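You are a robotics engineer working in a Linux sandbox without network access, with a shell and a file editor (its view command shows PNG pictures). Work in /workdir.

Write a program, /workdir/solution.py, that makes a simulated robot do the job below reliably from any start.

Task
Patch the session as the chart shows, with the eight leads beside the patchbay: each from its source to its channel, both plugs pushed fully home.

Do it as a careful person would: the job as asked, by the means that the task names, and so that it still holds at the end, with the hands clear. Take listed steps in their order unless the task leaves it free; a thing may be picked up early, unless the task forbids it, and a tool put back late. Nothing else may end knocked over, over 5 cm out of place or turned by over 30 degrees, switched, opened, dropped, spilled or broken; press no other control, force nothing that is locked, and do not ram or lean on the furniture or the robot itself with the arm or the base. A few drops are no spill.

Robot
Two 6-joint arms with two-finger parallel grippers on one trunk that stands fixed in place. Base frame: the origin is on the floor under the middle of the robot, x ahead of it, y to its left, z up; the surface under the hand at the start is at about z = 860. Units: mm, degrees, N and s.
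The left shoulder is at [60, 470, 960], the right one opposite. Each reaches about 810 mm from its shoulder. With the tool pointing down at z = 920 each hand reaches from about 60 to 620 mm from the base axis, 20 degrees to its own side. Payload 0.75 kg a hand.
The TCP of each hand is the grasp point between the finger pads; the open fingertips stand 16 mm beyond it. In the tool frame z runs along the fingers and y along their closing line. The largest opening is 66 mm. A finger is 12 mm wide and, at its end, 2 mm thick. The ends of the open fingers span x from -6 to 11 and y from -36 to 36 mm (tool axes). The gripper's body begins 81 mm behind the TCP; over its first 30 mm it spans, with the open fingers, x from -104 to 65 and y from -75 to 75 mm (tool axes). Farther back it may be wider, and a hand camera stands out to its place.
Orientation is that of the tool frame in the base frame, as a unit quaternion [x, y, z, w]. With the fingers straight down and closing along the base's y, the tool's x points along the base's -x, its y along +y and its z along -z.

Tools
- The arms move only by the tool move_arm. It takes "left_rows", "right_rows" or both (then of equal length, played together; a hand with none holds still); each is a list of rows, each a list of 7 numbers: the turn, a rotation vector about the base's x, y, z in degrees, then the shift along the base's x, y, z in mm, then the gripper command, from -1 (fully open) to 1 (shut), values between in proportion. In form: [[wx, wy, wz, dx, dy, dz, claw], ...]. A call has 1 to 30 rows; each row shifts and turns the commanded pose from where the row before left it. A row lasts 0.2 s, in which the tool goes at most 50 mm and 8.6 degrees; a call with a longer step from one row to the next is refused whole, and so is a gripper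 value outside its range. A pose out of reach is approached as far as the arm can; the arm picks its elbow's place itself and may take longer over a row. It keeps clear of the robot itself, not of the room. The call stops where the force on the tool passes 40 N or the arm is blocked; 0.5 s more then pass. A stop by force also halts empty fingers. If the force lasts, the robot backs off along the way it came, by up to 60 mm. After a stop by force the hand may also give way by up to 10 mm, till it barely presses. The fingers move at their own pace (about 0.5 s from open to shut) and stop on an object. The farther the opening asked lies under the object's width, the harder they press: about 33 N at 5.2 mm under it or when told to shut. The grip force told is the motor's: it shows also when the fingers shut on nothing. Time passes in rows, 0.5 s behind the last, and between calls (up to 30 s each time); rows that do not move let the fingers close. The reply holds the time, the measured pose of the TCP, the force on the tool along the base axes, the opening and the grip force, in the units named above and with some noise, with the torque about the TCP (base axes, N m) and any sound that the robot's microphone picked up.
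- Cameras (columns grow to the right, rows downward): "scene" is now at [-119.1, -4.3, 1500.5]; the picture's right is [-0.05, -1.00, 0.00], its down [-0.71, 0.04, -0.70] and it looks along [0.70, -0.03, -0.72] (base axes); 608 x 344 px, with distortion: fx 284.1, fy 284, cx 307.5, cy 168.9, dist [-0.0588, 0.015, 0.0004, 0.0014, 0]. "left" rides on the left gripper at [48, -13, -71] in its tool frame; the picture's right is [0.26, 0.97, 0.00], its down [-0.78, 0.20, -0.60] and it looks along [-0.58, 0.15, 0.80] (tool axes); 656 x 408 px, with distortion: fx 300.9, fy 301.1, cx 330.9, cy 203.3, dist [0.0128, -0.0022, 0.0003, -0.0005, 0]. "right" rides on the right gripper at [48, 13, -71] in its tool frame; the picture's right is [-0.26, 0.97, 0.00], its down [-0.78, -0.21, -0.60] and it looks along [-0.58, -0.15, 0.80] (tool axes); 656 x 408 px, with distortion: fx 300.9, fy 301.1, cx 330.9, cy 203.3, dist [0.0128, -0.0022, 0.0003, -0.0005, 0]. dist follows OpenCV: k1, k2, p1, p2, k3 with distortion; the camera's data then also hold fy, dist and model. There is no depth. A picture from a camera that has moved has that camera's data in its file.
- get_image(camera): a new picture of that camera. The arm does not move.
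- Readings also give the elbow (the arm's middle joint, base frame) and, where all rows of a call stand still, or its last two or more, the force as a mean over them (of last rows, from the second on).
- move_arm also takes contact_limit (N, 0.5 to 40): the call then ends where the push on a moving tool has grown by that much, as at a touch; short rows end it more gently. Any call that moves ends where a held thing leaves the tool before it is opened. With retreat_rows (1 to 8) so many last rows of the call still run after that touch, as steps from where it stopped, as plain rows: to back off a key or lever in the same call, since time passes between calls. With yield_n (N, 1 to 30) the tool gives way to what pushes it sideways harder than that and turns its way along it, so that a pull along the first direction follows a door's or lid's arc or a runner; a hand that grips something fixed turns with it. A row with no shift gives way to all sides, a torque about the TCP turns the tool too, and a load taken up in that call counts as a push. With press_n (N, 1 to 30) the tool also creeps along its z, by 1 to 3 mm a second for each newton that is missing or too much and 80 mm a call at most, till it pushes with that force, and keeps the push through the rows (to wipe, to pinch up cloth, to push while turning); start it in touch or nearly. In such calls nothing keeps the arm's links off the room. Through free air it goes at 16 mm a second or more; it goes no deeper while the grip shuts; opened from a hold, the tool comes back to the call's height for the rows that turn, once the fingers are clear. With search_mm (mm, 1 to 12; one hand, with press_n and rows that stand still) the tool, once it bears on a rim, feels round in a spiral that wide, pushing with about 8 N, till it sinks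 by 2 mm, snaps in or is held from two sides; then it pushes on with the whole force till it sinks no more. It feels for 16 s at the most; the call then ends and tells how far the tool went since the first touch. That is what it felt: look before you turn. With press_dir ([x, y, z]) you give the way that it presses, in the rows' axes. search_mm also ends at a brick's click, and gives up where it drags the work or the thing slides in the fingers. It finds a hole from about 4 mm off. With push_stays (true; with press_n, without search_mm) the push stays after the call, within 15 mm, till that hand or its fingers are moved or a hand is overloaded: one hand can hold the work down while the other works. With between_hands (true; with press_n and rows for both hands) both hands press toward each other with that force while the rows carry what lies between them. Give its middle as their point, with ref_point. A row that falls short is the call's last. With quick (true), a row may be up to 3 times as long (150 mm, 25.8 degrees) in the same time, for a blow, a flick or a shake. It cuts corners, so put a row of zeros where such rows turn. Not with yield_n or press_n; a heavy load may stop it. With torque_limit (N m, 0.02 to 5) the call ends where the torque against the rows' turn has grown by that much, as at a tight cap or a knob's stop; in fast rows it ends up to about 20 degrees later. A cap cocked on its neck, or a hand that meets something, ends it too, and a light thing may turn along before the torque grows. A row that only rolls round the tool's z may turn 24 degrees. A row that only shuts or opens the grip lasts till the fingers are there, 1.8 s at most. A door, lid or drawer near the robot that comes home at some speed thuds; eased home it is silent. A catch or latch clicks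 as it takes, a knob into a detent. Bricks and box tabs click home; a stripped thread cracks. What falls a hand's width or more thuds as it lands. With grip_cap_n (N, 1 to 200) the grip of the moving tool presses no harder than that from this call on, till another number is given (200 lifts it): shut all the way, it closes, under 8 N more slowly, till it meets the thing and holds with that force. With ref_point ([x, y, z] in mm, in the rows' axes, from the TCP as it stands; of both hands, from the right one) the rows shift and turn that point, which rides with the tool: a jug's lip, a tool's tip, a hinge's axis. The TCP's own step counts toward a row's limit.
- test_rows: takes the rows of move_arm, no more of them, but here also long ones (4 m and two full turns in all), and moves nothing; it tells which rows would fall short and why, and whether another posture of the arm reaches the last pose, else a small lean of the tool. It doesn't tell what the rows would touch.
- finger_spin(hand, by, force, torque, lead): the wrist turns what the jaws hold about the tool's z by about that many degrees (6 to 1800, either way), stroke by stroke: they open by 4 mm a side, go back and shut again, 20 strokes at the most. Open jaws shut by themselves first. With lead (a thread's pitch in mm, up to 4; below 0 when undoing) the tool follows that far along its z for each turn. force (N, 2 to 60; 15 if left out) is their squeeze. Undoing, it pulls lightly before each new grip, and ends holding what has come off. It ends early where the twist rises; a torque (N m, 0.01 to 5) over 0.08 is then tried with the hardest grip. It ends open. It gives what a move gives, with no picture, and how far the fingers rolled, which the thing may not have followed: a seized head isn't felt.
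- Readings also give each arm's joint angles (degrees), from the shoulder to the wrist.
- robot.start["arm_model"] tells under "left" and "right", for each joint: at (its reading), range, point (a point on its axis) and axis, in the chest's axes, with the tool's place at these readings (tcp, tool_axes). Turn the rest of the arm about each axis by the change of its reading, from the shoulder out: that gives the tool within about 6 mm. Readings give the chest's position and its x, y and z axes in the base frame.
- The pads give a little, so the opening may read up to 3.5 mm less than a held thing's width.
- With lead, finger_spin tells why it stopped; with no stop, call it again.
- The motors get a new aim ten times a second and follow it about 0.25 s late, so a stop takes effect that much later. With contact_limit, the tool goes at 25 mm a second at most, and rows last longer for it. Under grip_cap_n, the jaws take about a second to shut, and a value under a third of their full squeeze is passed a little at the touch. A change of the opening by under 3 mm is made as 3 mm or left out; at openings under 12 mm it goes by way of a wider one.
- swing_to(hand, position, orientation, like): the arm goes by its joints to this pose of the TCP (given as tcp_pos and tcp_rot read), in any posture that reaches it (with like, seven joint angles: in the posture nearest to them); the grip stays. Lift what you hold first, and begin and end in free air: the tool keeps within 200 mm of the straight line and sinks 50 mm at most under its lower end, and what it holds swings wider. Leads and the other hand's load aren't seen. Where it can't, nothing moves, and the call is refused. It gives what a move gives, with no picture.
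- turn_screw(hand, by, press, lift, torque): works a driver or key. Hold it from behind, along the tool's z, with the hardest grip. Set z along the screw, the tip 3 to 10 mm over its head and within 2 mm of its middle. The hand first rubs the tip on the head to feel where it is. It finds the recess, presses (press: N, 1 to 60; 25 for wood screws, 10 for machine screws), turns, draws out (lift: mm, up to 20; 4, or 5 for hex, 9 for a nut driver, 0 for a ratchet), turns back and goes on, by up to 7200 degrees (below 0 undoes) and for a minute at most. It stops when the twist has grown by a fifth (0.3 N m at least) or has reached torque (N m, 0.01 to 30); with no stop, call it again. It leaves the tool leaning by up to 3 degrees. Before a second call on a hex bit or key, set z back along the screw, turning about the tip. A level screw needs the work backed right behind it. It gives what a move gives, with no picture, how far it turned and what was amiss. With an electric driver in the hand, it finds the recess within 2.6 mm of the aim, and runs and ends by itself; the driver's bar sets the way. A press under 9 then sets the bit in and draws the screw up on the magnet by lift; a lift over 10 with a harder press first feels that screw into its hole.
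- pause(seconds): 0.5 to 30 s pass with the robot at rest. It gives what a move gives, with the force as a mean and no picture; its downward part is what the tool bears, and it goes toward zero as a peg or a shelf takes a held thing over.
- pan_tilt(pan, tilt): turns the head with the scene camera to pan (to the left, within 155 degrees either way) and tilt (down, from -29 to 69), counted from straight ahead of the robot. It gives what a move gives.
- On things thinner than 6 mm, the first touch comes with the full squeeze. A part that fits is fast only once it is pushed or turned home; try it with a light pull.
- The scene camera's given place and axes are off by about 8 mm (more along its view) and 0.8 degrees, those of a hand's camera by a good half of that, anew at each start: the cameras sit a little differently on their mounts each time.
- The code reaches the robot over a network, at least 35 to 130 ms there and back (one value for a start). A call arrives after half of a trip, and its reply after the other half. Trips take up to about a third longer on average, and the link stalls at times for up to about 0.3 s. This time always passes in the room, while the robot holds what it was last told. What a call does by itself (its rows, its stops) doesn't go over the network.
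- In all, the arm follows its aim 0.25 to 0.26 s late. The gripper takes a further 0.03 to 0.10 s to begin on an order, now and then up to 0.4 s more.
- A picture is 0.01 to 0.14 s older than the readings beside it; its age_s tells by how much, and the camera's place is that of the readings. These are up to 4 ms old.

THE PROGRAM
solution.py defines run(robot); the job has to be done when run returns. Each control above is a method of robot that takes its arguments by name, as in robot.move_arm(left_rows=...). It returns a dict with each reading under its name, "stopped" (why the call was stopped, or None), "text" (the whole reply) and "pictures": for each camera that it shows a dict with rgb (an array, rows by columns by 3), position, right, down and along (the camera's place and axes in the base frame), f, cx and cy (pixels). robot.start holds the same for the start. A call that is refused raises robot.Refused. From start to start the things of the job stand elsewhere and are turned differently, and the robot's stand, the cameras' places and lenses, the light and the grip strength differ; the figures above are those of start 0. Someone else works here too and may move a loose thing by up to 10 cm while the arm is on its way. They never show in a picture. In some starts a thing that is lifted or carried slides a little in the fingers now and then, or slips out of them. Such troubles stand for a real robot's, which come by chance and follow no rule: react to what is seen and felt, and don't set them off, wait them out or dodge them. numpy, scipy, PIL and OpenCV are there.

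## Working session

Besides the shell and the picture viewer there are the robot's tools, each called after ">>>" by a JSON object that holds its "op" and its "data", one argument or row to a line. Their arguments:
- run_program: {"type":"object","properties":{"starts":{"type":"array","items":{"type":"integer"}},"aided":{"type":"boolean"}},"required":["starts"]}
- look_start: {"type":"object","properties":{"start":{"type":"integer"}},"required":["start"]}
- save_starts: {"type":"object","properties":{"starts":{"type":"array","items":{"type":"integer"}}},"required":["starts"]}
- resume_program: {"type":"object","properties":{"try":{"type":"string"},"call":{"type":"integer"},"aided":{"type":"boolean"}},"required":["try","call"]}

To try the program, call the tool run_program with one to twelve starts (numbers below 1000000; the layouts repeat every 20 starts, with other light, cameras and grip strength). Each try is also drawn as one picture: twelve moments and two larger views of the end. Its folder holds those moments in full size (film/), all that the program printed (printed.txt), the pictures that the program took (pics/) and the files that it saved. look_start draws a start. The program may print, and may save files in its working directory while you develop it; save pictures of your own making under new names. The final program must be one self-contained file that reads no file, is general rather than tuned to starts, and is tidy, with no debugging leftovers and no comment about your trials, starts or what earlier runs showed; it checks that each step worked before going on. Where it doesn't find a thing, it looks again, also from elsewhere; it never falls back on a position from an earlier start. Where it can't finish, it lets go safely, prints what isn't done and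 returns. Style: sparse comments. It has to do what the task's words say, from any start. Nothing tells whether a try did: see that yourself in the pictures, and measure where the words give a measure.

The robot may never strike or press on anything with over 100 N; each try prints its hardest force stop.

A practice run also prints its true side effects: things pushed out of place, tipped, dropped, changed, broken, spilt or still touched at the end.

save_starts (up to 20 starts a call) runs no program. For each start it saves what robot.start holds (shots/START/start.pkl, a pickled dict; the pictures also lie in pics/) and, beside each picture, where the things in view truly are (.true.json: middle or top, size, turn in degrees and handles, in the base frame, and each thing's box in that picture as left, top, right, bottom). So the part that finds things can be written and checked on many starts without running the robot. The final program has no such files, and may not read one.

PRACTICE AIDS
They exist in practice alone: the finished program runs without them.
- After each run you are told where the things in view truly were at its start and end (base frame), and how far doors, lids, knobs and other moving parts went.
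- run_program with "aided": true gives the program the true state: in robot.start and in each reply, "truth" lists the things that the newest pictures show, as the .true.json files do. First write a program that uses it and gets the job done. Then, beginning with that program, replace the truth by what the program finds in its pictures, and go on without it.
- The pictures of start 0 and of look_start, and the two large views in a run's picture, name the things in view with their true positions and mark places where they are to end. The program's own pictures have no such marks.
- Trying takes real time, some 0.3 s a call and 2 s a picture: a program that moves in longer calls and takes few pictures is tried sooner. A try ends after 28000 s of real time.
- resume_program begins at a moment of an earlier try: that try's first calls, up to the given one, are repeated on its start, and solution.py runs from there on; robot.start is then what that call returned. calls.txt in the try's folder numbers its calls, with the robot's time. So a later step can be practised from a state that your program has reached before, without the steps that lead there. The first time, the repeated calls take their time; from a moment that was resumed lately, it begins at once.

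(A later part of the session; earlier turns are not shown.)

```bash
cd /workdir; cat src/p4_hand.py src/p5_job.py; cat d_tail.py
```

```text
SLACK = np.radians([0.21, 0.6, 0.4, 0.12, 0.1, 0.2])
COMPLIANCE = np.radians([0.4, 0.28, 0.217, 1.0, 0.53, 1.8])
FRICTION = np.array([0.2, 1.3, 1.25, 0.05, 0.12, 0.07])
FLEX, OPEN, PAD_GIVE = np.radians(0.35), 66.0, 0.066


class Trouble(Exception):
    """A step did not work and has to be taken again."""


class Snag(Trouble):
    """The cord of the held plug is caught."""


def tool_axes(axis, closing, angle):
    """Axes of a tool that holds a plug at `angle` degrees to its fingers, the tip on the camera's side."""
    cos, sin, normal = np.cos(np.radians(angle)), np.sin(np.radians(angle)), np.cross(axis, closing)
    return np.array([axis * sin - normal * cos, closing, axis * cos + normal * sin]).T


def upright(bearing, lean=0.0):
    """Axes of a tool that points down, its camera toward `bearing`, leaning away from the camera by `lean`."""
    return tool_axes(-UP, about_z(bearing) @ -EY, lean)


def wound(anchor, place, axes):
    """By how many degrees a cord, which leaves the fingers away from the camera, goes round them to get to a jack."""
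    return wrap(heading(anchor - place) - heading(axes[:, 1]) + 90)


class Hand:
    """One arm, moved in the patchbay's frame. A Kalman filter keeps track of what its readings are off by."""

    def __init__(self, robot, name):
        start = robot.start
        self.robot, self.name, self.side = robot, name, 1 if name == "left" else -1
        self.chain = Chain(start["arm_model"][name], np.array(start["chest position"]), start["chest axes"])
        self.slack, self.claw = np.zeros(6), -1.0
        self.held, self.heard, self.barred, self.strained = None, "", set(), False
        self.anchor, self.wound = None, 0.0
        self.read(start)
        self.mount = View(start["pictures"][name]).within(*self.chain.forward(self.joints)[:2])
        self.mount_shift, self.white, self.aim = np.zeros(3), np.array([0.09, -0.1]), self.joints
        self.expect_bay([380.0, 0.0, 910.0], 0.0)

    def expect_bay(self, origin, yaw):
        """State: the patchbay's origin and heading, then the lasting and the passing offsets of the joints."""
        self.state = np.r_[origin, np.radians([yaw, 0, 1.0, -1.3, 0, 0, 0]), np.zeros(6)]
        self.doubt = np.diag(np.r_[10, 10, 4, np.radians([1.5, 1.5, 1.0, 1.2, 2.5, 2.5, 2.5]), np.full(6, FLEX)] ** 2)

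    def read(self, reply):
        place, axes = reply[self.name + "_tcp_pos"], Rotation.from_quat(reply[self.name + "_tcp_rot"]).as_matrix()
        self.joints = self.chain.solve(place, axes, np.radians(reply[self.name + "_joint angles"])[JOINTS])[0]
        self.gap, self.force = reply[self.name + "_finger_gap"], np.array(reply[self.name + "_contact_force"])
        self.width, self.clock = self.gap + PAD_GIVE * reply[self.name + "_grip_force"], reply["clock"]

    def frame(self):
        return self.state[:3], turn(UP * self.state[3]), self.state[4:10] + self.state[10:]

    def pose(self, joints=None):
        origin, frame, offsets = self.frame()
        place, axes, _ = self.chain.forward((self.joints if joints is None else joints) + offsets)
        return frame.T @ (place - origin), frame.T @ axes

    def joints_for(self, place, axes, seed=None):
        """Joint angles that bring the tool to a pose, or None where it is out of reach."""
        origin, frame, offsets = self.frame()
        joints = self.chain.reach(origin + frame @ place, frame @ axes, None if seed is None else seed + offsets)
        return None if joints is None else joints - offsets

    def shoulder(self):
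        origin, frame, _ = self.frame()
        return frame.T @ (self.chain.points[1] - origin)

    def inward(self, place):
        """Bearing from a place to the shoulder."""
        return heading(self.shoulder() - place)

    def within_reach(self, place, axes):
        """The pose, with the tool raised away from the shoulder as far as is needed to reach it."""
        hinge = unit(np.cross(UP, self.shoulder() - place))
        for angle in np.radians(np.arange(0, 100, 4)):
            if self.joints_for(place, turn(hinge * angle) @ axes) is not None:
                return place, turn(hinge * angle) @ axes
        raise Trouble("a place is out of reach")

    def path(self, poses, pace):
        """Joint angles row by row: straight lines between the poses, turning as the joints would."""
        path = [self.joints]
        for place, axes in poses:
            first, last = path[-1], self.joints_for(place, axes)
            if last is None:
                raise Trouble("a place is out of reach")
            begin = self.pose(first)[0]
            turns = [self.pose(first + (last - first) * share)[1] for share in np.linspace(0, 1, 7)]
            swing = 6 * max(np.degrees(np.linalg.norm(turn_of(b @ a.T))) for a, b in zip(turns, turns[1:]))
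            count = int(max(np.linalg.norm(place - begin) / pace, swing / 7.5)) + 1
            for share in np.arange(1, count + 1) / count:
                blend = first + (last - first) * share
                straight = self.joints_for(begin + (place - begin) * share, self.pose(blend)[1], blend)
                path.append(blend if straight is None else straight)
        return path

    def hold(self, plug, anchor, choosy):
        """Notes the plug that the fingers have shut on, and the jack in which the other end of its lead stands, if any."""
        place, axes = self.pose()
        note("log", "picked at", axes.T @ (plug.middle - place))  #DEV
        if not self.holds():
            raise Trouble("the fingers missed the plug")
        if choosy and self.width > 2 * RADIUS + 1.3:
            raise Trouble("the fingers have caught a cord with the plug")
        self.held = Plug(axes.T @ (plug.middle - place) * [1, 0, 1], unit(axes.T @ plug.axis * [1, 0, 1]))
        self.anchor, self.barred, self.wound = anchor, set(), 0.0 if anchor is None else wound(anchor, place, axes)

    def headroom(self, target):
        """How high the cord lets the tip of the held plug go over a jack."""
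        return 78 if self.anchor is None else np.interp(np.linalg.norm(target - self.anchor), (150, 210), (90, 72))

    def winding(self, path):
        """How much farther the cord winds round the hand along a path."""
        return 0.0 if self.anchor is None else wrap(np.diff([wound(self.anchor, *self.pose(joints)) for joints in path])).sum()

    def winding_to(self, target, swings):
        """For each swing of the hand at a jack, how far the cord ends wound round it, and how far the way there leads
        round the lead's other plug: on the far side of it, if the cord would otherwise wind too far."""
        sweep = wrap(heading(target - self.anchor) - heading(self.pose()[0] - self.anchor))
        path = self.path([self.within_reach(target + UP * 115, upright(self.inward(target), 28))], 100)
        coils = self.wound + sweep - wrap(np.diff([heading(self.pose(joints)[1][:, 1]) for joints in path])).sum() - swings
        laps = 360 * np.sign(coils) * (np.abs(coils) > 195)
        return coils - laps, sweep - laps

    def go(self, *poses, gap=None, pace=40.0, **options):
        path = self.path(poses, pace)
        self.claw = self.claw if gap is None else 1 - 2 * gap / OPEN
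        self.follow(path, **options)

    def ease(self, *poses, touching=False):
        """Moves a held plug in short stages, and backs off where its cord pulls."""
        path, begin, way = self.path(poses, 34), 0, 0.0
        for end in range(1, len(path)):
            (place, axes), (next_place, next_axes) = self.pose(path[end - 1]), self.pose(path[end])
            way += np.linalg.norm(next_place - place) + 50 * np.linalg.norm(turn_of(next_axes @ axes.T))
            if way > (70 if self.anchor is None else 28) or end == len(path) - 1:
                try:
                    self.follow(path[begin:end + 1], touching=touching and not begin)
                except Trouble as trouble:
                    self.strained = True
                    raise Snag("a cord is caught") if self.holds() else trouble
                if self.tugged():
                    self.follow(path[max(begin - 1, 0):end + 1][::-1], touching=True)
                    raise Snag("a cord is caught")
                begin, way = end, 0.0

    def follow(self, path, push=0.0, touching=False, **options):
        """Moves along a path. Each joint is aimed ahead by its friction and by its share of a downward push."""
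        note("path", self, path)  #DEV
        if self.held:
            self.wound += self.winding(path)
        rows, (place, axes, _) = [], self.chain.forward(self.aim if touching else self.joints + self.slack)
        for before, joints in zip(path, path[1:]):
            self.slack = np.clip(self.slack + 15 * (joints - before), -SLACK, SLACK)
            self.aim = joints + self.slack - COMPLIANCE * self.chain.forward(joints)[2][2] * push / 1000
            next_place, next_axes, _ = self.chain.forward(self.aim)
            row = np.r_[np.degrees(turn_of(next_axes @ axes.T)), next_place - place]
            parts = int(max(np.linalg.norm(row[:3]) / 8.55, np.linalg.norm(row[3:]) / 49.5)) + 1
            rows += [row / parts] * parts
            place, axes = next_place, next_axes
        for first in range(0, len(rows), 30):
            reply = self.play(rows[first:first + 30], **options)
            if reply["stopped"]:
                raise Trouble("the arm was stopped")

    def tugged(self):
        """Whether the force on the tool is more than the joints' friction explains."""
        by_friction = np.linalg.pinv(self.chain.forward(self.joints)[2].T)[:3] * FRICTION * 1000
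        load = self.force + by_friction @ (self.slack / SLACK)
        tug = np.linalg.solve(np.eye(3) + by_friction @ by_friction.T / 38, load)
        note("log", "   tug", tug) if np.linalg.norm(tug) > 4.5 else None  #DEV
        self.strained |= np.linalg.norm(tug) > 7.5
        return np.linalg.norm(tug) > 7.5

    def settle(self, place, axes, matter=(1, 1, 1)):
        """A last short move, repeated where the joints' friction leaves the tool off along the axes that matter."""
        for _ in range(3):
            self.go((place, axes), pace=14)
            if np.linalg.norm((self.pose()[0] - place) * matter) < 2.5 or self.force[2] > 12:
                return

    def withdraw(self):
        """Backs the open fingers out from among the cords. If a loop hangs on them, they go down and turn out of it."""
        place, axes = self.pose()
        way = -axes[:, 2] if axes[2, 2] < -0.7 else UP
        low, high = (place + way * max((height - place[2]) / way[2], 5) for height in (72, 125))
        for swing in np.array([0, 70, -70, 110]) * (1 if self.wound > 0 else -1):
            spin = about_z(swing)
            turned = (low, low + spin @ (high - low), low + spin @ (high - low) + UP * 25)
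            with suppress(Trouble):
                if swing:
                    self.go(self.within_reach(low, self.pose()[1]), self.within_reach(low, spin @ axes), gap=16, pace=30)
                self.go(*[self.within_reach(point, spin @ axes) for point in turned], pace=30)
                if not self.tugged():
                    return
            note("log", "SNAG", swing)  #DEV

    def rise(self, height):
        """Backs out along the fingers and goes up to a height, unless the tool is there already."""
        if not self.held and floor_at(self.pose()[0]) == 0 and self.pose()[0][2] < 100:
            self.withdraw()
        place, axes = self.pose()
        if place[2] < height - 10:
            back = place + (UP if self.held else -axes[:, 2]) * min(25, height - place[2])
            move = self.ease if self.held else self.go
            move(self.within_reach(back, axes), self.within_reach(np.r_[back[:2], height], axes))

    def over_cords(self, place, axes):
        """Poses on the way to another that keep the empty hand above the cords on the panel."""
        here, here_axes = self.pose()
        over = [abs(end[1]) < BAY_HALF[1] + 15 for end in (here, place)]
        if not any(over) and here[1] * place[1] > 0 or np.linalg.norm((here - place)[:2]) < 30:
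            return []
        return [self.within_reach(np.r_[end[:2], 150], turned) for end, turned, needed in
                ((here, here_axes, over[0] or not over[1]), (place, axes, over[1] or not over[0])) if needed and end[2] < 135]

    def over_panel(self, place, axes):
        """Poses on the way to another that keep a held plug above those in the panel, if the way leads across it."""
        here, here_axes = self.pose()
        if not floor_at(np.linspace(here, place, 12)).max() == 0:
            return []
        return [self.within_reach(np.r_[end[:2], 115], turned) for end, turned in ((here, here_axes), (place, axes))]

    def play(self, rows, **options):
        rows = [[*map(float, row), self.claw] for row in rows]
        try:
            reply = self.robot.move_arm(**{self.name + "_rows": rows}, **options)
        except self.robot.Refused as refusal:
            raise Trouble("a move was refused") from refusal
        self.take_in(reply)
        if reply["stopped"]:
            self.slack, self.aim = np.zeros(6), self.joints
        return reply

    def take_in(self, reply):
        before = self.joints
        self.read(reply)
        self.heard += str(reply.get("heard") or "")
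        keep = np.exp(-0.03 - np.linalg.norm(self.joints - before) / 0.7)
        decay = np.r_[np.ones(10), np.full(6, keep)]
        self.state = self.state * decay
        self.doubt = self.doubt * np.outer(decay, decay) + np.diag((1 - decay ** 2) * FLEX ** 2)

    def grip(self, gap, **options):
        self.claw = 1 - 2 * gap / OPEN
        return self.play([np.zeros(6)], **options)

    def creep(self, height):
        """Moves the tool to a height in small steps, which pull or push harder and harder on what the fingers grip."""
        way = np.sign(height - self.pose()[0][2])
        for _ in range(14):
            place, axes, _ = self.chain.forward(self.aim)
            step = way * np.interp(way * self.force[2], (-20, -5, -3, 7), (1.8, 1.0, 1.0, 4.4))
            self.aim = self.chain.solve(place + UP * step, axes, self.aim)[0]
            self.play([[0, 0, 0, 0, 0, step]])
            note("log", "   risen", self.pose()[0][2] - height)  #DEV
            if way * (self.pose()[0][2] - height) > 0 or way * self.force[2] < -19:
                break

    def loosen(self):
        """Eases the gripped plug up by a hair, and back if it jumps. Tells whether it gave."""
        start, heard = self.pose()[0][2], self.heard
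        self.creep(start + 1.3)
        gave = self.pose()[0][2] > start + 1.2
        if self.pose()[0][2] > start + 4:
            self.creep(start + 3)
        self.go(self.pose(), touching=True)
        self.heard = heard
        return gave

    def let_go(self):
        self.held = None
        self.grip(24)
        self.withdraw()

    def holds(self):
        return 9.5 < self.gap < 15.5

    def tip(self):
        place, axes = self.pose()
        return place + axes @ tip_of(self.held)

    def camera(self, view):
        place, axes = self.pose()
        return view.at(place + axes @ (self.mount.place + self.mount_shift), axes @ self.mount.axes)

    def snap(self):
        reply = self.robot.get_image(camera=self.name)
        self.heard += str(reply.get("heard") or "")
        view = View(reply["pictures"][self.name], self.white)
        axes = view.axes @ self.mount.axes.T
        self.joints = self.chain.solve(view.place - axes @ self.mount.place, axes, self.joints)[0]
        return self.camera(view)

    def look(self, anew=False):
        """A new view in the patchbay's frame, corrected by the panel where it shows. The patchbay may have been jogged."""
        view = self.snap()
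        _, frame, offsets = self.frame()
        jacobian = self.chain.forward(self.joints + offsets)[2]
        shifts, turns = frame.T @ jacobian[:3], frame.T @ jacobian[3:]
        by_joint = np.vstack([shifts + np.cross(turns.T, view.place - self.pose()[0]).T, turns])
        by_state = np.c_[np.vstack([-frame.T, np.zeros((3, 3))]), -np.r_[np.cross(UP, view.place), UP], by_joint, by_joint]
        state, prior, self.marks = self.state, self.doubt, 0
        for jog, needed in ((0.02, 3), (1.0, 10)):
            loosened = prior + np.diag(np.r_[6, 6, 0, 0.025, np.zeros(12)] * jog) ** 2
            doubt = by_state @ loosened @ by_state.T + np.diag([0.01] * 3 + [1e-6] * 3)
            reach = float(np.clip(round(3 * np.sqrt(np.diag(doubt) @ [1, 1, 0, 2e4, 2e4, 0])), 5, 16))
            fit = register_anew(view, doubt) if anew else register(view, doubt, np.zeros(6), reach)
            if fit and fit[2] >= max(needed, 1.5 * self.marks + 2, min(fit[3] / 3, 7) * (reach > 10)):
                nudge, left, self.marks, missed = fit
                gain = loosened @ by_state.T @ np.linalg.inv(doubt)
                self.state, self.doubt = state + gain @ nudge, loosened - gain @ (doubt - left) @ gain.T
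                note("log", "   look jogged", fit[2:]) if jog == 1 else None  #DEV
                if self.marks > 0.4 * missed:
                    break
        note("look", self, view, self.camera(view), reach, self.marks and (0, 0, self.marks, missed))  #DEV
        return self.camera(view)


CHART = {"red": (1, 3), "blue": (2, 1), "yellow": (3, 5), "green": (4, 2),
         "orange": (5, 7), "white": (6, 4), "purple": (7, 8), "pink": (8, 6)}
JACKS = list(product(("source", "channel"), range(1, 9)))
# Where a plug's middle lies in the tool's frame when the fingers hold its body, or bear on it from behind.
PAD, BEYOND = np.array([5.5, 0.0, 9.0]), np.array([16.8, 0.0, 28.8])
FINGERTIP = np.array([5.5, 0.0, 16.0])
GRIP_ANGLE, PARKED_DEPTH, HOME_DEPTH, SEATED_HEIGHT, DOUBTED = 28.0, 17.0, TIP - COLLAR, 19.5, 0.5
SPAN, DANGLE_HEIGHT, SURE, ANGLES = 200.0, 205.0, 0.43, (6.0, 38.0)
TIME_ALLOWED = 2700.0


def gripped(angle, middle=np.array([4.0, 0.0, 10.0])):
    return Plug(middle, np.array([np.sin(np.radians(angle)), 0.0, np.cos(np.radians(angle))]))


def poised(held, bearing, tip):
    """The tool's pose that holds a plug upright with its tip at a point."""
    axes = upright(bearing, hand_angle(held))
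    return tip - axes @ tip_of(held), axes


def wall_spots():
    """Places on the patchbay's front and cheeks, each with the bearing from which a plug is set against it."""
    spots = [(-BAY_HALF[0], y, 0) for y in range(-133, 134, 38)]
    for side in (1, -1):
        spots += [(x, side * BAY_HALF[1], -side * bearing) for x, bearing in ((25, 90), (0, 90), (-30, 90), (-54, 110))]
        spots += [(-BAY_HALF[0], side * 159, side * 20)]
    return spots


def pivoting(held, point, bearing, lean, goal):
    """Poses that swing a held plug to `goal` degrees from the fingers, its tip pressed against a wall at a point."""
    ahead, poses = about_z(bearing) @ EX, []
    for share in np.linspace(0, 1, 8):
        now = lean * (1 - share ** 2)
        axes, plug = upright(bearing, now), gripped(now + (hand_angle(held) - lean) * (1 - share) + goal * share, held.middle)
        poses.append((point + ahead * (4 - 5 * share) - axes @ (tip_of(plug) - plug.axis * SHAFT_RADIUS), axes))
    return poses


def hand_points(gap):
    """Points on the fingers, the camera and the body of the gripper, in the tool's frame."""
    finger = ((16, 0, 11, 2), (4, -5, 15, 5), (-8, -8, 18, 8), (-20, -10, 22, 11), (-32, -12, 26, 14),
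              (-45, -15, 30, 16), (-63, -20, 28, 22))
    points = [(x, k * (gap / 2 + out * share), z)
              for z, back, front, out in finger for x in (back, front) for k in (-1, 1) for share in (0, 1)]
    points += [(x, y, z) for x, z in ((45, -60), (55, -59), (64, -58), (71, -67), (78, -77)) for y in range(-33, 34, 11)]
    points += product((-35, 35), (-42 - gap / 2, -26 - gap / 2, 26 + gap / 2, 42 + gap / 2), (-81,))
    points += [(x, y, z) for x, z in ((-34, -81), (-50, -81), (-68, -94), (-86, -105), (-104, -105)) for y in range(-24, 25, 16)]
    points += product((-104,), (-25, 25), (-135,))
    return np.array(points + list(product((-45, 45), (-45, 45), (-200,))), float)


def outside_rod(points, first, last, radius):
    share = np.clip((points - first) @ (last - first) / np.sum((last - first) ** 2), 0, 1)
    return np.linalg.norm(points - first - share[..., None] * (last - first), axis=-1) - radius


def outside_fixtures(points, front, back):
    """Distance from the patchbay's sides, the chart, the desk's front and the things at its back; floors may be touched."""
    x, y, z = np.moveaxis(points, -1, 0)
    bay = np.max([np.abs(x) - BAY_HALF[0], np.abs(y) - BAY_HALF[1], np.where(z > -1.5, z + 8, z)], 0)
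    chart = np.max([0.3 * (z + BAY_HEIGHT) - 0.95 * (x - 85), y - 250, -200 - y, z - 250], 0)
    return np.min([bay, chart, np.maximum(back - x, z - 45), np.maximum(front - x, z + BAY_HEIGHT + 10)], 0)


def goals_of(colour):
    return list(zip(("source", "channel"), CHART[colour]))


def winding(way):
    """By how many degrees a cord winds round the hand while its plugs, one after the other, go from jack to jack."""
    (first, one), (second, other) = way
    return sum(abs(wrap(heading(jack(*fixed) - jack(*end)) - heading(jack(*fixed) - jack(*start))))
               for start, end, fixed in ((first, one, second), (second, other, one)))


def route(colour, side, seated, reach, barred=()):
    """The cheapest way for a lead that lies on one side: its cost and, plug by plug, the first jack and the goal.

    A plug that one hand can't bring to its goal is stood loosely in a free jack, from where it is taken on.
    The first plug stays near its own side, so that the second isn't dragged onto the panel."""
    standing, goals = [key for key in seated if seated[key] == colour], goals_of(colour)
    free = [key for key in JACKS if key not in seated and side in reach[key]]
    spots = {key: jack(*key) for key in JACKS}
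    crowd = {key: sum(abs(key[1] - other[1]) + (key[0] != other[0]) <= 1 for other in seated) for key in JACKS}

    def stops(index, goal):
        options = []
        for key in standing[index:index + 1] or free:
            drag = np.interp(side * spots[key][1], (-95, -57, -19, 19, 57, 133), (12, 8, 2.5, 0.9, 0.1, 0)) * (index == 0)
            if index == len(standing) and key in barred:
                continue
            if key == goal:
                options.append((drag, key))
            elif key not in goals and reach[key] & reach[goal]:
                way = abs(spots[key][1] - spots[goal][1]) / 400
                options.append((drag + 1.5 + way + 0.25 * crowd[key] + 0.3 * (key[0] == "source"), key))
        return sorted(options)[:6]

    ways = []
    for one, other in (goals, goals[::-1]):
        for (cost, first), (more, second) in product(stops(0, one), stops(1, other)):
            strain = max(np.linalg.norm(spots[first] - spots[second]) - SPAN, 0)
            if first != second and strain < 37:
                way = [(first, one), (second, other)]
                beyond = 0.8 * ((first[0], second[0]) == ("channel", "source"))
                ways.append((cost + more + beyond + strain / 4 + min(winding(way), winding(way[::-1])) / 120, way))
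    return min(ways, default=(50, None))


def working_order(places, reach):
    """The order of the leads, given by their distances to the left: inner ones first, unless free jacks would run out."""
    @lru_cache(None)
    def best(left):
        seated = {key: colour for colour in places if colour not in left for key in goals_of(colour)}
        options = []
        for colour in left:
            between = sum(0 < places[other] / places[colour] < 1 for other in left)
            cost, rest = best(tuple(other for other in left if other != colour))
            options.append((cost + 4 * between + route(colour, np.sign(places[colour]), seated, reach)[0], (colour,) + rest))
        return min(options, default=(0, ()))

    return best(tuple(places))[1]
import os, pickle, time, traceback
np.set_printoptions(precision=1, suppress=True, linewidth=220)
class Dev:
    troubles=0; most=99; until=1e9; log=None; calls=[]; n=0; robot=None; recs=[]; last=None; truth=None; job=None; clock=0; t0=time.time()
def dlog(*a):
    if Dev.log is None: Dev.log=open('log.txt','w'); os.makedirs('im',exist_ok=True)
    print(f'[{Dev.n} {Dev.clock:.0f}]',*[round(float(x),2) if isinstance(x,float) else x for x in a],file=Dev.log,flush=True)
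class Spy:
    def __init__(s,robot): s._r=robot; s.start=robot.start; s.Refused=robot.Refused
    def __getattr__(s,k):
        f=getattr(s._r,k)
        def call(**kw):
            r=f(**kw); Dev.n+=1; Dev.clock=r.get('clock',Dev.clock)
            if Dev.clock>Dev.until: raise RuntimeError('out of time')
            Dev.calls.append((Dev.n,k,kw,{a:b for a,b in r.items() if a not in('pictures','text')}))
            if k=='get_image':
                c=kw['camera']; p=r['pictures'][c]; Dev.last=f'im/{Dev.n:04d}_{c[0]}.png'
                cv2.imwrite(Dev.last,p['rgb'][...,::-1]); T=r.get('truth'); Dev.truth=T['things'] if isinstance(T,dict) else T
            elif k=='move_arm':
                h='left' if 'left_rows' in kw else 'right'
                dlog('mv',h[0],len(kw[h+'_rows']),{a:b for a,b in kw.items() if 'rows' not in a and a!='press_dir'} or '',np.array(r[h+'_tcp_pos']),'F',np.array(r[h+'_contact_force']),'gap',r[h+'_finger_gap'],r[h+'_grip_force'],r['stopped'] or '',r.get('heard') or '',r.get(f'the {h} tool went since the first touch') or '')
            return r
        return call
def rec(kind,view,**kw):
    Dev.recs.append(dict(kind=kind,file=Dev.last,pic={k:v for k,v in view.picture.items() if k!='rgb'},place=view.place,axes=view.axes,white=Dev.job.hands[1 if Dev.last[-5]=='l' else -1].white,truth=Dev.truth,**kw))
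def note(kind,*a):
    if kind=='log':
        dlog(*a)
        if a[0]=='TROUBLE':
            Dev.troubles+=1
            if Dev.troubles>=Dev.most: raise RuntimeError('enough troubles')
    elif kind=='path':
        h,path=a
        if Dev.job:
            c=[Dev.job.clearance(*h.pose(q),h.gap) if h.pose(q)[0][0]>-100 else 99 for q in path]
            if min(c)<3: dlog('   tight',np.array(c).round())
    elif kind=='look':
        h,prior,view,reach,fit=a
        if fit: dlog('   look',h.name[0],h.pose()[0],'marks',fit[2:],'reach',reach,'moved',view.place-prior.place)
        rec('look',view,pose=h.pose(),hand=h.name,prior=(prior.place,prior.axes),seated=dict(Dev.job.seated))
    elif kind=='plugs':
        view,c,P=a
        if P: dlog('   plugs',c,[(p.middle.round(),round(heading(p.axis)),round(np.degrees(np.arcsin(p.axis[2]))),round(float(p.quality),2)) for p in P])
    elif kind=='held':
        h,view,c,p=a; place,axes=h.pose()
        dlog('   held',p.middle,'angle',hand_angle(p),'side',float(np.degrees(p.axis[1])),'q',float(p.quality),'tip',place+axes@(p.middle+p.axis*TIP),[((h.frame()[1].T@(t['centre']-h.frame()[0])).round().astype(int).tolist(),t['tilt']) for t in Dev.truth or [] if t['name']==c+' patch plug'])
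        rec('held',view,colour=c,pose=(place,axes),plug=tuple(p),hand=h.name)
    elif kind=='standing':
        view,c,key,p=a; o,F,_=Dev.job.hands[1 if Dev.last[-5]=='l' else -1].frame(); T=[t for t in Dev.truth or [] if t['name']==c+' patch plug']
        t=min(T,key=lambda t:np.linalg.norm(t['centre']-(o+F@jack(*key)))) if T else None
        dlog('   standing',c,key,p.middle-jack(*key)-UP*COLLAR,np.degrees(p.axis[:2]),'q',float(p.quality),t and (t['centre'],t['tilt']))
        rec('standing',view,colour=c,key=key,plug=tuple(p))
    elif kind=='tip':
        h,c,key=a; p,A=h.pose(); H=h.held or gripped(GRIP_ANGLE,BEYOND); o,F,_=h.frame(); T=[t for t in Dev.truth or [] if t['name']==c+' patch plug']
        t=min(T,key=lambda t:np.linalg.norm(t['centre']-(o+F@p))) if T else None
        dlog('T',key,'tip',p+A@tip_of(H)-jack(*key),'lean',np.degrees((A@H.axis)[:2]),t and (t['centre'],t['tilt']))
    elif kind=='point':
        job=Dev.job; state=dict(job.__dict__,robot=None,hands={k:dict(h.__dict__,robot=None,chain=None,mount=(h.mount.place,h.mount.axes)) for k,h in job.hands.items()})
        def plain(x):
            if isinstance(x,Plug): return ('Plug',)+tuple(x)
            if isinstance(x,dict): return {k:plain(v) for k,v in x.items()}
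            if isinstance(x,list): return [plain(v) for v in x]
            return x
        pickle.dump((Dev.n,plain(state)),open(f'ck_{Dev.n:04d}.pkl','wb')); dlog('== point',*a); pickle.dump(Dev.recs,open('recs.pkl','wb'))
def dev_job(robot,resume=None):
    spy=Spy(robot)
    if resume:
        folder=resume.rsplit('/',1)[0]
        spy.start=pickle.load(open(f'/workdir/runs/{folder}/start.pkl','rb'))
    pickle.dump(dict(spy.start),open('start.pkl','wb'))
    job=Dev.job=Job(spy)
    if resume:
        def full(x):
            if isinstance(x,tuple) and x and isinstance(x[0],str) and x[0]=='Plug': return Plug(*x[1:])
            if isinstance(x,dict): return {k:full(v) for k,v in x.items()}
            if isinstance(x,list): return [full(v) for v in x]
            return x
        Dev.n,state=pickle.load(open(f'/workdir/runs/{resume}.pkl','rb')); state=full(state)
        for k,h in job.hands.items(): h.__dict__.update({a:b for a,b in state['hands'][k].items() if a not in('robot','chain','mount')})
        job.__dict__.update({a:b for a,b in state.items() if a not in('robot','hands')})
    return job
def dev_run(robot,f,resume=None):
    try: f(dev_job(robot,resume))
    except Exception: dlog(traceback.format_exc()); print(traceback.format_exc()[-600:])
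    finally: pickle.dump(Dev.recs,open('recs.pkl','wb')); pickle.dump(Dev.calls,open('calls.pkl','wb')); dlog('real',time.time()-Dev.t0)
```

```bash
cd /workdir; sed -n 1,440p src/p6_job.py
```

```text
class Job:
    def __init__(self, robot):
        self.robot = robot
        self.hands = {1: Hand(robot, "left"), -1: Hand(robot, "right")}
        self.loose = {colour: [] for colour in CHART}
        self.seated, self.proud, self.reach, self.sides = {}, {}, {}, {}
        self.caught, self.fast, self.unseen, self.stalls = set(), set(), set(), dict.fromkeys(JACKS, 0)
        self.raked = {key: [] for key in JACKS}
        self.bay, self.setbacks, self.snags = None, 0, 0

    def standing(self, colour):
        return [key for key in self.seated if self.seated[key] == colour]

    def done(self, colour):
        return all(self.seated.get(key) == colour and not self.proud[key] for key in goals_of(colour))

    def late(self):
        return max(hand.clock for hand in self.hands.values()) > TIME_ALLOWED

    def anchor(self, colour, but=None):
        return next((jack(*key) for key in self.standing(colour) if key != but), None)

    def disturb(self, colour, but=None, more=()):
        """From here on, the places of the lead's loose plugs are mere guesses."""
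        places = [*more, *(plug.middle for plug in self.loose[colour] if plug is not but)]
        self.loose[colour] = [Plug(np.r_[place[:2], floor_at(place) + RADIUS], -EX, 0.0) for place in places]

    def clearance(self, place, axes, gap, but=None):
        """Distance of the hand from what it could hit, for one pose or many. The fingertips may slide along a wall."""
        points = place[..., None, :] + hand_points(gap) @ np.swapaxes(axes, -1, -2)
        rods = [(jack(*key), jack(*key) + UP * (height + self.proud[key]), radius)
                for key in self.seated if key is not but for height, radius in ((28, RADIUS), (58 if self.proud[key] > 5 else 42, 4))]
        for plug in sum(self.loose.values(), []):
            if plug is not but and np.linalg.norm(place - plug.middle, axis=-1).min() < 120:
                rods += [(plug.middle - 10 * plug.axis, plug.middle + 15 * plug.axis, RADIUS), (plug.middle, tip_of(plug), 2)]
        wanted = but.middle if isinstance(but, Plug) else np.zeros(3)
        front, back = wanted[0] + 2 * RADIUS if hangs(wanted) else -np.inf, max(200, wanted[0] + 80)
        rooms = np.min([outside_fixtures(points, front, back)] + [outside_rod(points, *rod) for rod in rods], 0)
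        return (rooms + np.interp(hand_points(gap)[:, 2], (-30, 4), (0, 6))).min(-1)

    def liked(self):
        """A turn of the hand that differs from try to try, so that what failed isn't just repeated."""
        return (0, 30, -30)[self.setbacks % 3]

    def nearest_hand(self, spot):
        return min(self.hands.values(), key=lambda hand: np.linalg.norm(hand.shoulder() - spot) - hand.side * spot[1])

    def use(self, hand):
        """Takes the other hand out of the way."""
        other = self.hands[-hand.side]
        if other.side * other.pose()[0][1] < 290:
            self.rest(other)
        return hand

    def rest(self, hand):
        hand.rise(150)
        hand.go(hand.within_reach(np.array([-50, hand.side * 350, 170]), upright(hand.side * 140)), pace=48)

    def scene(self):
        return View(self.robot.get_image(camera="scene")["pictures"]["scene"])

    def bay_has_moved(self):
        if self.bay is None:
            return True
        view, (origin, yaw, _) = self.scene(), self.bay
        note("log", "bay", *find_bay(view), find_bay(view, origin, [yaw], (12, 12))[2])  #DEV
        return find_bay(view)[2] > max(find_bay(view, origin, [yaw - 2, yaw, yaw + 2], (12, 12))[2] + 0.1, 0.4)

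    def look(self, hand):
        view = hand.look()
        if hand.marks < 6 and self.bay_has_moved():
            raise Trouble("the patchbay has moved")
        return view

    def set_out(self):
        """Finds the patchbay, sets each hand's readings right by it, and looks for the leads."""
        for hand in self.hands.values():
            hand.rise(150)
            hand.go((hand.shoulder() + about_z(-15 * hand.side) @ [210, 0, 150], upright(180)), gap=OPEN)
        for pan in (25, -25, 0, 0):
            bay = find_bay(self.scene())
            note("log", "bay", *bay)  #DEV
            if bay[2] > 0.28:
                break
            self.robot.pan_tilt(pan=pan, tilt=48)
        else:
            raise Trouble("the patchbay is not to be seen")
        self.loose = {colour: [] for colour in CHART}
        for hand in self.hands.values():
            hand.expect_bay(*bay[:2])
            self.calibrate(hand)
            self.look_over(hand)
        for colour in CHART:
            self.sides.setdefault(colour, -400 if sum(np.sign(list(self.sides.values()))) > 0 else 400)
        for key in JACKS:
            self.reach[key] = {side for side, hand in self.hands.items()
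                               if self.stance(hand, key, gripped(GRIP_ANGLE - 2), swings=np.zeros(1)) is not None}
        self.bay = bay

    def look_over(self, hand):
        """Looks for the leads on a hand's side of the patchbay, and looks further while fewer than half have shown there."""
        for count, (x, distance) in enumerate(((-8, 275), (10, 430), (-70, 280), (85, 280), (85, 420))):
            if count < 2 or sum(y * hand.side > 0 for y in self.sides.values()) < len(CHART) / 2:
                self.survey(hand, np.array([x, hand.side * distance, -43]), CHART)
            for colour, plugs in self.loose.items():
                if plugs:
                    self.sides[colour] = np.mean([plug.middle[1] for plug in plugs])

    def calibrate(self, hand):
        views = [hand.snap()]
        for bearing in (180, 150, 210):
            hand.go(hand.within_reach(np.array([-30, hand.side * 300, 140]), upright(bearing, -15)))
            views.append(hand.snap())
            shift = mount_shift([view.at(hand.mount.place, hand.mount.axes) for view in views], hand.gap)
            note("log", "mount", shift)  #DEV
            if shift is not None:
                hand.mount_shift = shift
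                break
        for distance, height, bearing in ((160, 135, 80), (130, 170, 100), (190, 150, 60)):
            hand.go(hand.within_reach(np.array([-20, hand.side * distance, height]), upright(hand.side * bearing, -10)))
            view = hand.look(anew=True)
            if hand.marks:
                hand.white = hand.white + white_of(view)
                return
        raise Trouble("a hand's camera doesn't find the patchbay")

    def survey(self, hand, spot, colours, bearing=180):
        options = []
        for swing, lean in product(range(-30, 31, 30), (25, 15)) if hangs(spot) else product(range(-120, 121, 30), (-15, 5)):
            axes = upright(bearing + swing, lean)
            place = spot - axes @ [-24, 0, 125 if hangs(spot) else 150]
            options.append((abs(swing - self.liked()) / 30 + (lean > 0) + max(25 - self.clearance(place, axes, OPEN), 0), place, axes))
        for _, place, axes in sorted(options, key=lambda option: option[0]):
            if hand.joints_for(place, axes) is not None:
                hand.go(*hand.over_cords(place, axes), (place, axes), gap=OPEN, pace=48)
                return self.sight(hand.look(), colours, spot, 230)
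        return []

    def sight(self, view, colours, around, within):
        """Notes the loose plugs that a view shows, and returns them."""
        def is_standing(plug, colour):
            ray = unit(plug.middle - view.place)
            return any(outside_rod(plug.middle, jack(*key), jack(*key) + UP * TIP, 10) < 0 or self.seated[key] == colour
                       and np.linalg.norm(np.cross(self.expected(key).middle - view.place, ray)) < 13 for key in self.seated)

        def confirmed(plug, colour):
            alike = [old.quality for old in self.loose[colour] if np.linalg.norm(plug.middle - old.middle) < 14 and plug.axis @ old.axis > 0.9]
            return plug._replace(quality=max([plug.quality] + alike))

        seen = []
        for colour in colours:
            fresh = [confirmed(plug, colour) for plug in loose_plugs(view, colour, around, within)]
            fresh = [plug for plug in fresh if plug.quality > SURE and not is_standing(plug, colour)]
            note("plugs", view, colour, fresh)  #DEV
            old = [plug for plug in self.loose[colour]
                   if all(np.linalg.norm(plug.middle - new.middle) > 18 for new in fresh)]
            self.loose[colour] = (fresh + old)[:2 - len(self.standing(colour))]
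            seen += [plug for plug in self.loose[colour] if any(plug is new for new in fresh)]
        return seen

    def find(self, colour):
        """The loose plugs of a lead, the one to be taken first ahead. Where it has been handled, they are looked for anew."""
        known, standing = self.loose[colour], self.standing(colour)
        if sum(plug.quality > SURE for plug in known) < 2:
            guess = max((plug.middle for plug in known), key=lambda middle: abs(middle[1]), default=np.array([0, self.sides[colour], -43]))
            for key in standing:
                away = (guess - jack(*key)) * [1, 1, 0]
                guess = guess - unit(away + 1e-6) * max(np.linalg.norm(away) - 210, 0)
            spots = [np.array([x, y, RADIUS + floor_at([x, y])]) for x in (-60, 100) for y in range(-480, 481, 120) if x < 0 or abs(y) > 200]
            spots = [spot for spot in spots if all(np.linalg.norm(spot - jack(*key)) < 280 for key in standing)]
            spots = [guess] + sorted(spots, key=lambda spot: np.linalg.norm(spot - guess))
            edge = [np.array([-115, jack(*key)[1] + np.sign(guess[1]) * aside, -110]) for key in standing for aside in (60, -90)]
            spots = spots[:2] + edge[:1] + spots[2:3] + edge[1:] + spots[3:] * bool(self.setbacks or not standing)
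            for spot in spots:
                hand = self.use(self.nearest_hand(spot))
                if self.survey(hand, spot, [colour], hand.side * (180 if hangs(spot) else 120)):
                    break
            self.loose[colour] = [plug for plug in self.loose[colour] if plug.quality > SURE]
        cramped = any(abs(plug.middle[1]) < 240 for plug in self.loose[colour])
        return sorted(self.loose[colour], key=lambda plug: abs(plug.middle[1]), reverse=not cramped)

    def grasp(self, hand, plug):
        """The tool's pose and opening for a loose plug, chosen to keep clear of what is around it, or None."""
        level, options = unit(np.cross(plug.axis + 1e-3 * EX, UP)), []
        level = unit(np.cross(np.cross(plug.axis, level), plug.axis))
        for angle, roll, skew in product((28, 40, 55, 65, 73, 81, 90, 100, 108), range(-180, 180, 10), (0, -12, 12)):
            axes = tool_axes(plug.axis, turn(plug.axis * np.radians(roll)) @ level, angle)
            slant = np.degrees(np.arccos(np.clip(-axes[2, 2], -1, 1)))
            if slant < 50:
                cost = 0.06 * angle + 1.5 * (angle > 30) + (slant / 25) ** 2 + 4 * abs(axes[2, 1]) + 0.2 * abs(skew)
                options.append((cost, axes @ about_z(skew)))
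        if not options:
            return None
        costs, axes = (np.array(part) for part in zip(*options))
        costs, choices = costs + min(self.setbacks, 3) * np.sin(axes[:, :2, 0] @ about_z(100 * self.setbacks)[0, :2] * 3), []
        for gap in (30, 22):
            corners = plug.middle + (hand_points(gap)[:8] - PAD) @ axes.swapaxes(1, 2)
            short = np.clip((floor_at(plug.middle) - corners[..., 2]).max(1), 0, 0 if hangs(plug.middle) else None) / -axes[:, 2, 2]
            places = plug.middle - axes @ PAD - axes[..., 2] * short[:, None]
            room = np.min([self.clearance(places - axes[..., 2] * back, axes, gap, plug) for back in (0, 12, 30, 55)], 0)
            total = costs + 0.3 * (30 - gap) + np.clip(10 - room, 0, None) + 0.5 * short + 3 * np.clip(short - 4, 0, None)
            choices += [choice for choice in zip(total, room, places, axes, [gap] * len(axes)) if choice[1] > 5.5 - 0.8 * self.setbacks]
        for cost, room, place, axes, gap in sorted(choices, key=lambda choice: choice[0])[:300]:
            if all(hand.joints_for(place - axes[:, 2] * back, axes) is not None for back in (0, 30, 55)):
                note("log", "grasp", cost, room, gap, np.degrees(np.arccos(np.clip([axes[:, 2] @ plug.axis, -axes[2, 2]], -1, 1))))  #DEV
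                return place, axes, gap
        return None

    def pick(self, hand, colour, plug, grasp):
        for _ in range(2):
            place, axes, gap = grasp
            hover = hand.within_reach(place - axes[:, 2] * 55 + axes[:, 0] * 20 * (axes[:, 0] @ plug.axis) ** 2, axes)
            wide = next((wide for wide in (OPEN, 50) if self.clearance(*hover, wide, plug) > 8), 36)
            above = hand.within_reach(np.r_[hover[0][:2], max(hover[0][2] + 40, 85)], axes)
            hand.go(*hand.over_cords(*above), above, hover, gap=wide)
            seen = self.sight(hand.look(), [colour], plug.middle, 70)
            if not seen:
                self.disturb(colour)
                raise Trouble("a plug is not where it was")
            before, plug = plug, min(seen, key=lambda other: np.linalg.norm(other.middle - plug.middle))
            grasp = self.grasp(hand, plug)
            if grasp is None:
                raise Trouble("a plug can't be gripped where it lies")
            if np.linalg.norm(plug.middle - before.middle) < 25 and np.linalg.norm(turn_of(grasp[1] @ axes.T)) < 0.45:
                break
        place, axes, gap = grasp
        self.disturb(colour, but=plug)
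        hand.go(*[(place - axes[:, 2] * back, axes) for back in (50, 42, 28, 22, 14)], gap=gap, pace=14)
        hand.settle(place - UP, axes, matter=(1, 1, 0))
        hand.grip(0)
        hand.hold(plug, self.anchor(colour), self.setbacks < 4)
        place, axes = hand.pose()
        rises = (20, max(40, (40 if floor_at(plug.middle) else 85) - place[2]))
        hand.ease(*[hand.within_reach(place + unit(UP - axes[:, 2]) * rise, axes) for rise in rises], touching=True)
        self.inspect(hand, colour, 4, 8)

    def rake(self, hand, plug):
        """Draws a plug that leaves the fingers no room into the open, with the shut fingertips. Tells whether it could."""
        shaft = np.r_[(plug.middle + plug.axis * (COLLAR + 8))[:2], floor_at(plug.middle) + 2.5]
        away = unit(np.cross(plug.axis + 1e-3 * EX, UP))
        away *= np.sign(away @ (plug.middle - EX * 120))
        stroke = away * np.clip((shaft[0] + 85) / max(-away[0], 0.01), 12, 34)
        bearings = sorted(heading(away) + np.array([90, -90]), key=lambda bearing: abs(wrap(bearing - hand.inward(shaft))))
        for behind, tilt, bearing in product((11, 8, 6, 4), (18, 28), bearings):
            axes = turn(np.cross(UP, away) * np.radians(tilt)) @ upright(bearing)
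            start = shaft - away * behind - axes @ FINGERTIP
            places = start + np.array([UP * 110, UP * 45, UP * 14, 0 * UP, stroke, stroke + UP * 50])
            rooms = [self.clearance(place, axes, 0, plug) for place in places]
            if min(rooms[:4]) > 6.5 and min(rooms) > 0 and all(hand.joints_for(place, axes) is not None for place in places):
                break
        else:
            return False
        note("log", "RAKE", behind, tilt, bearing, np.array(rooms))  #DEV
        above, near, over, down, end, clear = [(place, axes) for place in places]
        self.use(hand).go(*hand.over_cords(*above), above, near, gap=0)
        hand.look()
        hand.settle(*over)
        hand.go(down, down, end, end, clear, pace=12)
        return True

    def inspect(self, hand, colour, slide, swing):
        """Measures anew how the plug sits in the fingers, if need be with the hand turned aside. Returns the view."""
        for aside in (25, -50, 25):
            if not hand.holds():
                raise Trouble("the plug has slipped out")
            seen = hand.look()
            view = seen.within(*hand.pose())
            held = held_plug(view, colour, hand.held, slide, swing)
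            sure = held.quality > (0.2 if np.linalg.norm(tip_of(held) - tip_of(hand.held)) < 1.5 * slide else 0.33)
            if held.quality < 0.4:
                other = max((held_plug(view, colour, gripped(angle), 7, 20) for angle in (-20, 20, 60, 100)), key=lambda plug: plug.quality)
                if other.quality > max(held.quality + 0.04, 0.33):
                    held, sure = other, True
            note("held", hand, view, colour, held)  #DEV
            if sure:
                hand.held = held
                return seen
            place, axes = hand.pose()
            hand.go(hand.within_reach(place + UP * 12, about_z(aside) @ axes))
        self.lay_down(hand, colour)
        raise Trouble("the plug can't be seen in the fingers")

    def lay_down(self, hand, colour):
        """Puts the held plug on the desk beside the patchbay, or as near to there as its cord allows."""
        spot, axes = np.array([20, hand.side * 235, 45]), upright(hand.side * 120, -10)
        for key in self.standing(colour):
            if np.linalg.norm((spot - jack(*key))[:2]) > SPAN + 20:
                spot, axes = np.array([-90, jack(*key)[1] + hand.side * 100, 45]), upright(hand.side * 90)
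        with suppress(Snag):
            if hand.anchor is None:
                self.dangle(hand, colour, hand.side * 120, 40)
            hand.ease(*hand.over_panel(spot, axes), hand.within_reach(spot, axes))
        place, axes = hand.pose()
        lowest = floor_at(hand.tip()) + RADIUS + max(-(axes @ tip_of(hand.held))[2], 15)
        places = [np.r_[place[:2], height] for height in np.arange(lowest, place[2], 8)]
        place = next((low for low in places if self.clearance(low, axes, 24) > 2), place)
        hand.go(hand.within_reach(place, axes))
        hand.grip(24, grip_cap_n=200)
        hand.held = None
        self.disturb(colour, more=[place])
        hand.withdraw()

    def straighten(self, hand, colour, key, goal):
        """Swings the plug toward the line of the fingers, by its tip against a side of the patchbay. Tells whether it could."""
        held, anchors, options = hand.held, [jack(*key) + UP * 50 for key in self.standing(colour)], []
        leans = {max(hand_angle(held) + dip - 90, 0): dip for dip in (0, 10, 20, 30)}
        for (x, y, bearing), z, lean in product(wall_spots(), (-32, -22), leans):
            poses = pivoting(held, np.array([x, y, z]), bearing, lean, goal)
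            place, axes = poses[0]
            room = self.clearance(*map(np.array, zip(*poses)), 12).min()
            boot = place + axes @ (held.middle + held.axis * (BOOT - 12))
            stretch = max((np.linalg.norm(boot - anchor) for anchor in anchors), default=0)
            cost = ((30 - leans[lean]) / 12) ** 2 + 0.6 * max(7 - room, 0) + 0.08 * (z + 32) + 0.5 * (bearing % 90 > 0)
            cost += np.linalg.norm(place - hand.pose()[0]) / 100 + np.linalg.norm(place - jack(*key)) / 200
            cost += (max(stretch - 220, 0) / 8 if anchors else -x / 40) + 1.5 * (abs(bearing) < 45)
            if room > -1 and stretch < 250:
                options.append((cost, poses, about_z(bearing) @ -EX))
        choices = []
        for cost, poses, out in sorted(options, key=lambda option: option[0]):
            if choices and cost > min(choice[0] for choice in choices):
                break
            (place, axes), (last, last_axes) = poses[0], poses[-1]
            before = [(place + out * 22 + UP * 60, axes), (place + out * 20 + UP * 10, axes), (place + out * 18, axes)]
            after = [(last, last_axes), (last, last_axes), (last + out * 12 + UP * 5, last_axes), (last + out * 14 + UP * 45, last_axes)]
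            if all(hand.joints_for(*pose) is not None for pose in before[:1] + poses[::3] + after[-1:]):
                coil = hand.wound + hand.winding(hand.path([*hand.over_panel(*before[0]), before[0]], 100))
                choices.append((cost + max(abs(coil) - 195, 0) / 8, before, poses, after))
        if not choices:
            return False
        _, before, poses, after = min(choices, key=lambda choice: choice[0])
        note("log", "pivot", _, len(choices), 0, poses[0][0] + poses[0][1] @ tip_of(held), goal)  #DEV
        hand.ease(*hand.over_panel(*before[0]), *before)
        hand.go(*poses, pace=10, grip_cap_n=10)
        hand.held = gripped(goal + 7, held.middle)
        hand.go(*after[:-1], touching=True, pace=25, grip_cap_n=200)
        hand.ease(after[-1])
        self.inspect(hand, colour, 4, 12)
        return True

    def stance(self, hand, key, held, anchor=None, swings=np.arange(-60, 61, 10)):
        """The bearing from which the hand holds a plug upright in a jack, clear of the plugs around it, or None."""
        target, sweeps = jack(*key), 0 * swings
        bearings = hand.inward(target) + swings
        if hand.held and hand.anchor is not None:
            coils, sweeps = hand.winding_to(target, swings)
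        else:
            anchor = np.array([15, hand.side * 230, 0]) if anchor is None else anchor
            coils = wrap(wound(anchor, target, upright(hand.inward(target))) - swings)
        rooms = np.array([self.clearance(*poised(held, bearing, target - UP * HOME_DEPTH), 24, key) for bearing in bearings])
        costs = 0.05 * np.abs(swings - self.liked()) + np.clip(10 - rooms, 0, None)
        costs += 0.07 * np.clip(np.abs(coils) - 125, 0, None) + 0.01 * np.abs(sweeps)
        for bearing in bearings[np.argsort(costs)]:
            if all(hand.joints_for(*poised(held, bearing, target + UP * z)) is not None for z in (25, -36)):
                return bearing
        return None

    def dangle(self, hand, colour, bearing, farther=0):
        """Lifts a lead clear of the desk by its held plug, then lets the other plug down beside the patchbay."""
        others = [hand.side * plug.middle[1] - 30 for other in CHART if other != colour for plug in self.loose[other]]
        out = np.clip(min([y for y in others if y > 0], default=np.inf), 245, 285) + farther
        top, (place, axes) = np.array([0.6 * self.liked(), hand.side * out, DANGLE_HEIGHT]), hand.pose()
        lifted = top - axes @ tip_of(hand.held)
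        poses = [(np.r_[place[:2], lifted[2]], axes)] * bool(floor_at(place) == 0) + [(lifted, axes)]
        poses += [poised(hand.held, bearing, tip) for tip in (top, top - [0, hand.side * 25, 60])]
        self.sides[colour], self.loose[colour] = top[1], []
        self.disturb(colour, more=[top - [0, hand.side * 50, 0]])
        hand.ease(*[hand.within_reach(*pose) for pose in poses])

    def detour(self, hand, target, bearing):
        """Points on the way to a jack that keep the cord from winding round the hand."""
        if hand.anchor is None:
            return []
        first, sweep = heading(hand.pose()[0] - hand.anchor), hand.winding_to(target, bearing - hand.inward(target))[1]
        note("log", "wound", hand.wound, *hand.winding_to(target, bearing - hand.inward(target)), "swing", bearing - hand.inward(target))  #DEV
        shares = np.linspace(0, 1, int(abs(sweep) / 75) + 2)[1:-1] if abs(sweep) > 130 else []
        return [hand.anchor + about_z(first + sweep * share) @ EX * 58 for share in shares]

    def carry(self, hand, colour, target, bearing):
        """Takes the held plug to just over a jack, no higher than the plugs on the way ask."""
        if hand.anchor is None:
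            self.dangle(hand, colour, bearing)
        here, way = hand.tip(), self.detour(hand, target, bearing)
        crowded = any(outside_rod(jack(*key), here * [1, 1, 0], target * [1, 1, 0] + 1e-3, 55) < 0 for key in self.seated)
        high = bool(crowded and np.linalg.norm((here - target)[:2]) > 15 or way and self.seated)
        place, axes = hand.pose()
        height = hand.headroom(target) if high else 25
        poses = [(place + UP * (height - 10 - here[2]), axes)] * bool(here[2] < height - 15)
        tips = [np.r_[point[:2], 75] for point in way] + [target + UP * height] * high + [target + UP * 24]
        poses += [poised(hand.held, bearing, tip) for tip in tips]
        hand.ease(*[hand.within_reach(*pose) for pose in poses])

    def insert(self, hand, colour, key, bearing, regripped=False):
        """Sets the held plug into a jack. In its goal it is pushed home at once, unless the cord may have been drawn round it."""
        target, is_goal = jack(*key), key in goals_of(colour)

        def at(z, aside=0):
            return poised(hand.held, bearing, target + aside + UP * z)

        self.carry(hand, colour, target, bearing)
        views = [self.inspect(hand, colour, 3, 6)]
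        if not hand.marks:
            self.take_bearings(hand, at(65)[0], bearing)
            hand.go(at(24))
            views = []
        note("log", "   now wound", hand.wound)  #DEV
        if not ANGLES[0] < hand_angle(hand.held) < ANGLES[1] + 5:
            raise Trouble("the plug sits askew in the fingers")
        self.enter(hand, colour, key, at, views)
        self.seated[key], self.proud[key] = colour, max(HOME_DEPTH + hand.tip()[2], 5)
        if is_goal and not (regripped or self.stalls[key] or abs(hand.wound) > 115):
            self.bear_down(hand, key, *at(-HOME_DEPTH))
        else:
            hand.go(hand.pose(), touching=True)
            hand.let_go()

    def leeway(self, hand, at, step):
        """As much of a step aside from a jack as there is room for."""
        for share in (1, 0.8, 0.6, 0.4):
            part = step * share * min(1, 21 / max(abs(step[1]), 1))
            if self.clearance(*at(1, part), 12) > 4 and all(hand.joints_for(*at(z, part)) is not None for z in (1, 9)):
                return part
        return 0 * step

    def enter(self, hand, colour, key, at, views):
        """Feeds the plug into the jack by sight, short of the catch. Cords beside its goal are swept off first."""
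        target, sweep, before = jack(*key), key in goals_of(colour), np.zeros(3)
        hand.go(at(9), pace=10)
        for count in range(12):
            views.append(self.look(hand))
            held = held_plug(views[-1].within(*hand.pose()), colour, hand.held, 2, 4)
            note("log", "   refit", tip_of(held) - tip_of(hand.held), held.quality, hand.marks)  #DEV
            if held.quality > 0.33 and np.linalg.norm(tip_of(held) - tip_of(hand.held)) > 1.8:
                hand.held = held
            off = hand.tip() - target
            note("tip", hand, colour, key)  #DEV
            if off[2] < -4 and np.linalg.norm(off[:2]) < 4:
                return hand.go(at(-PARKED_DEPTH), pace=5, push=7, touching=True)
            self.mind_tether(hand, target, off, before)
```

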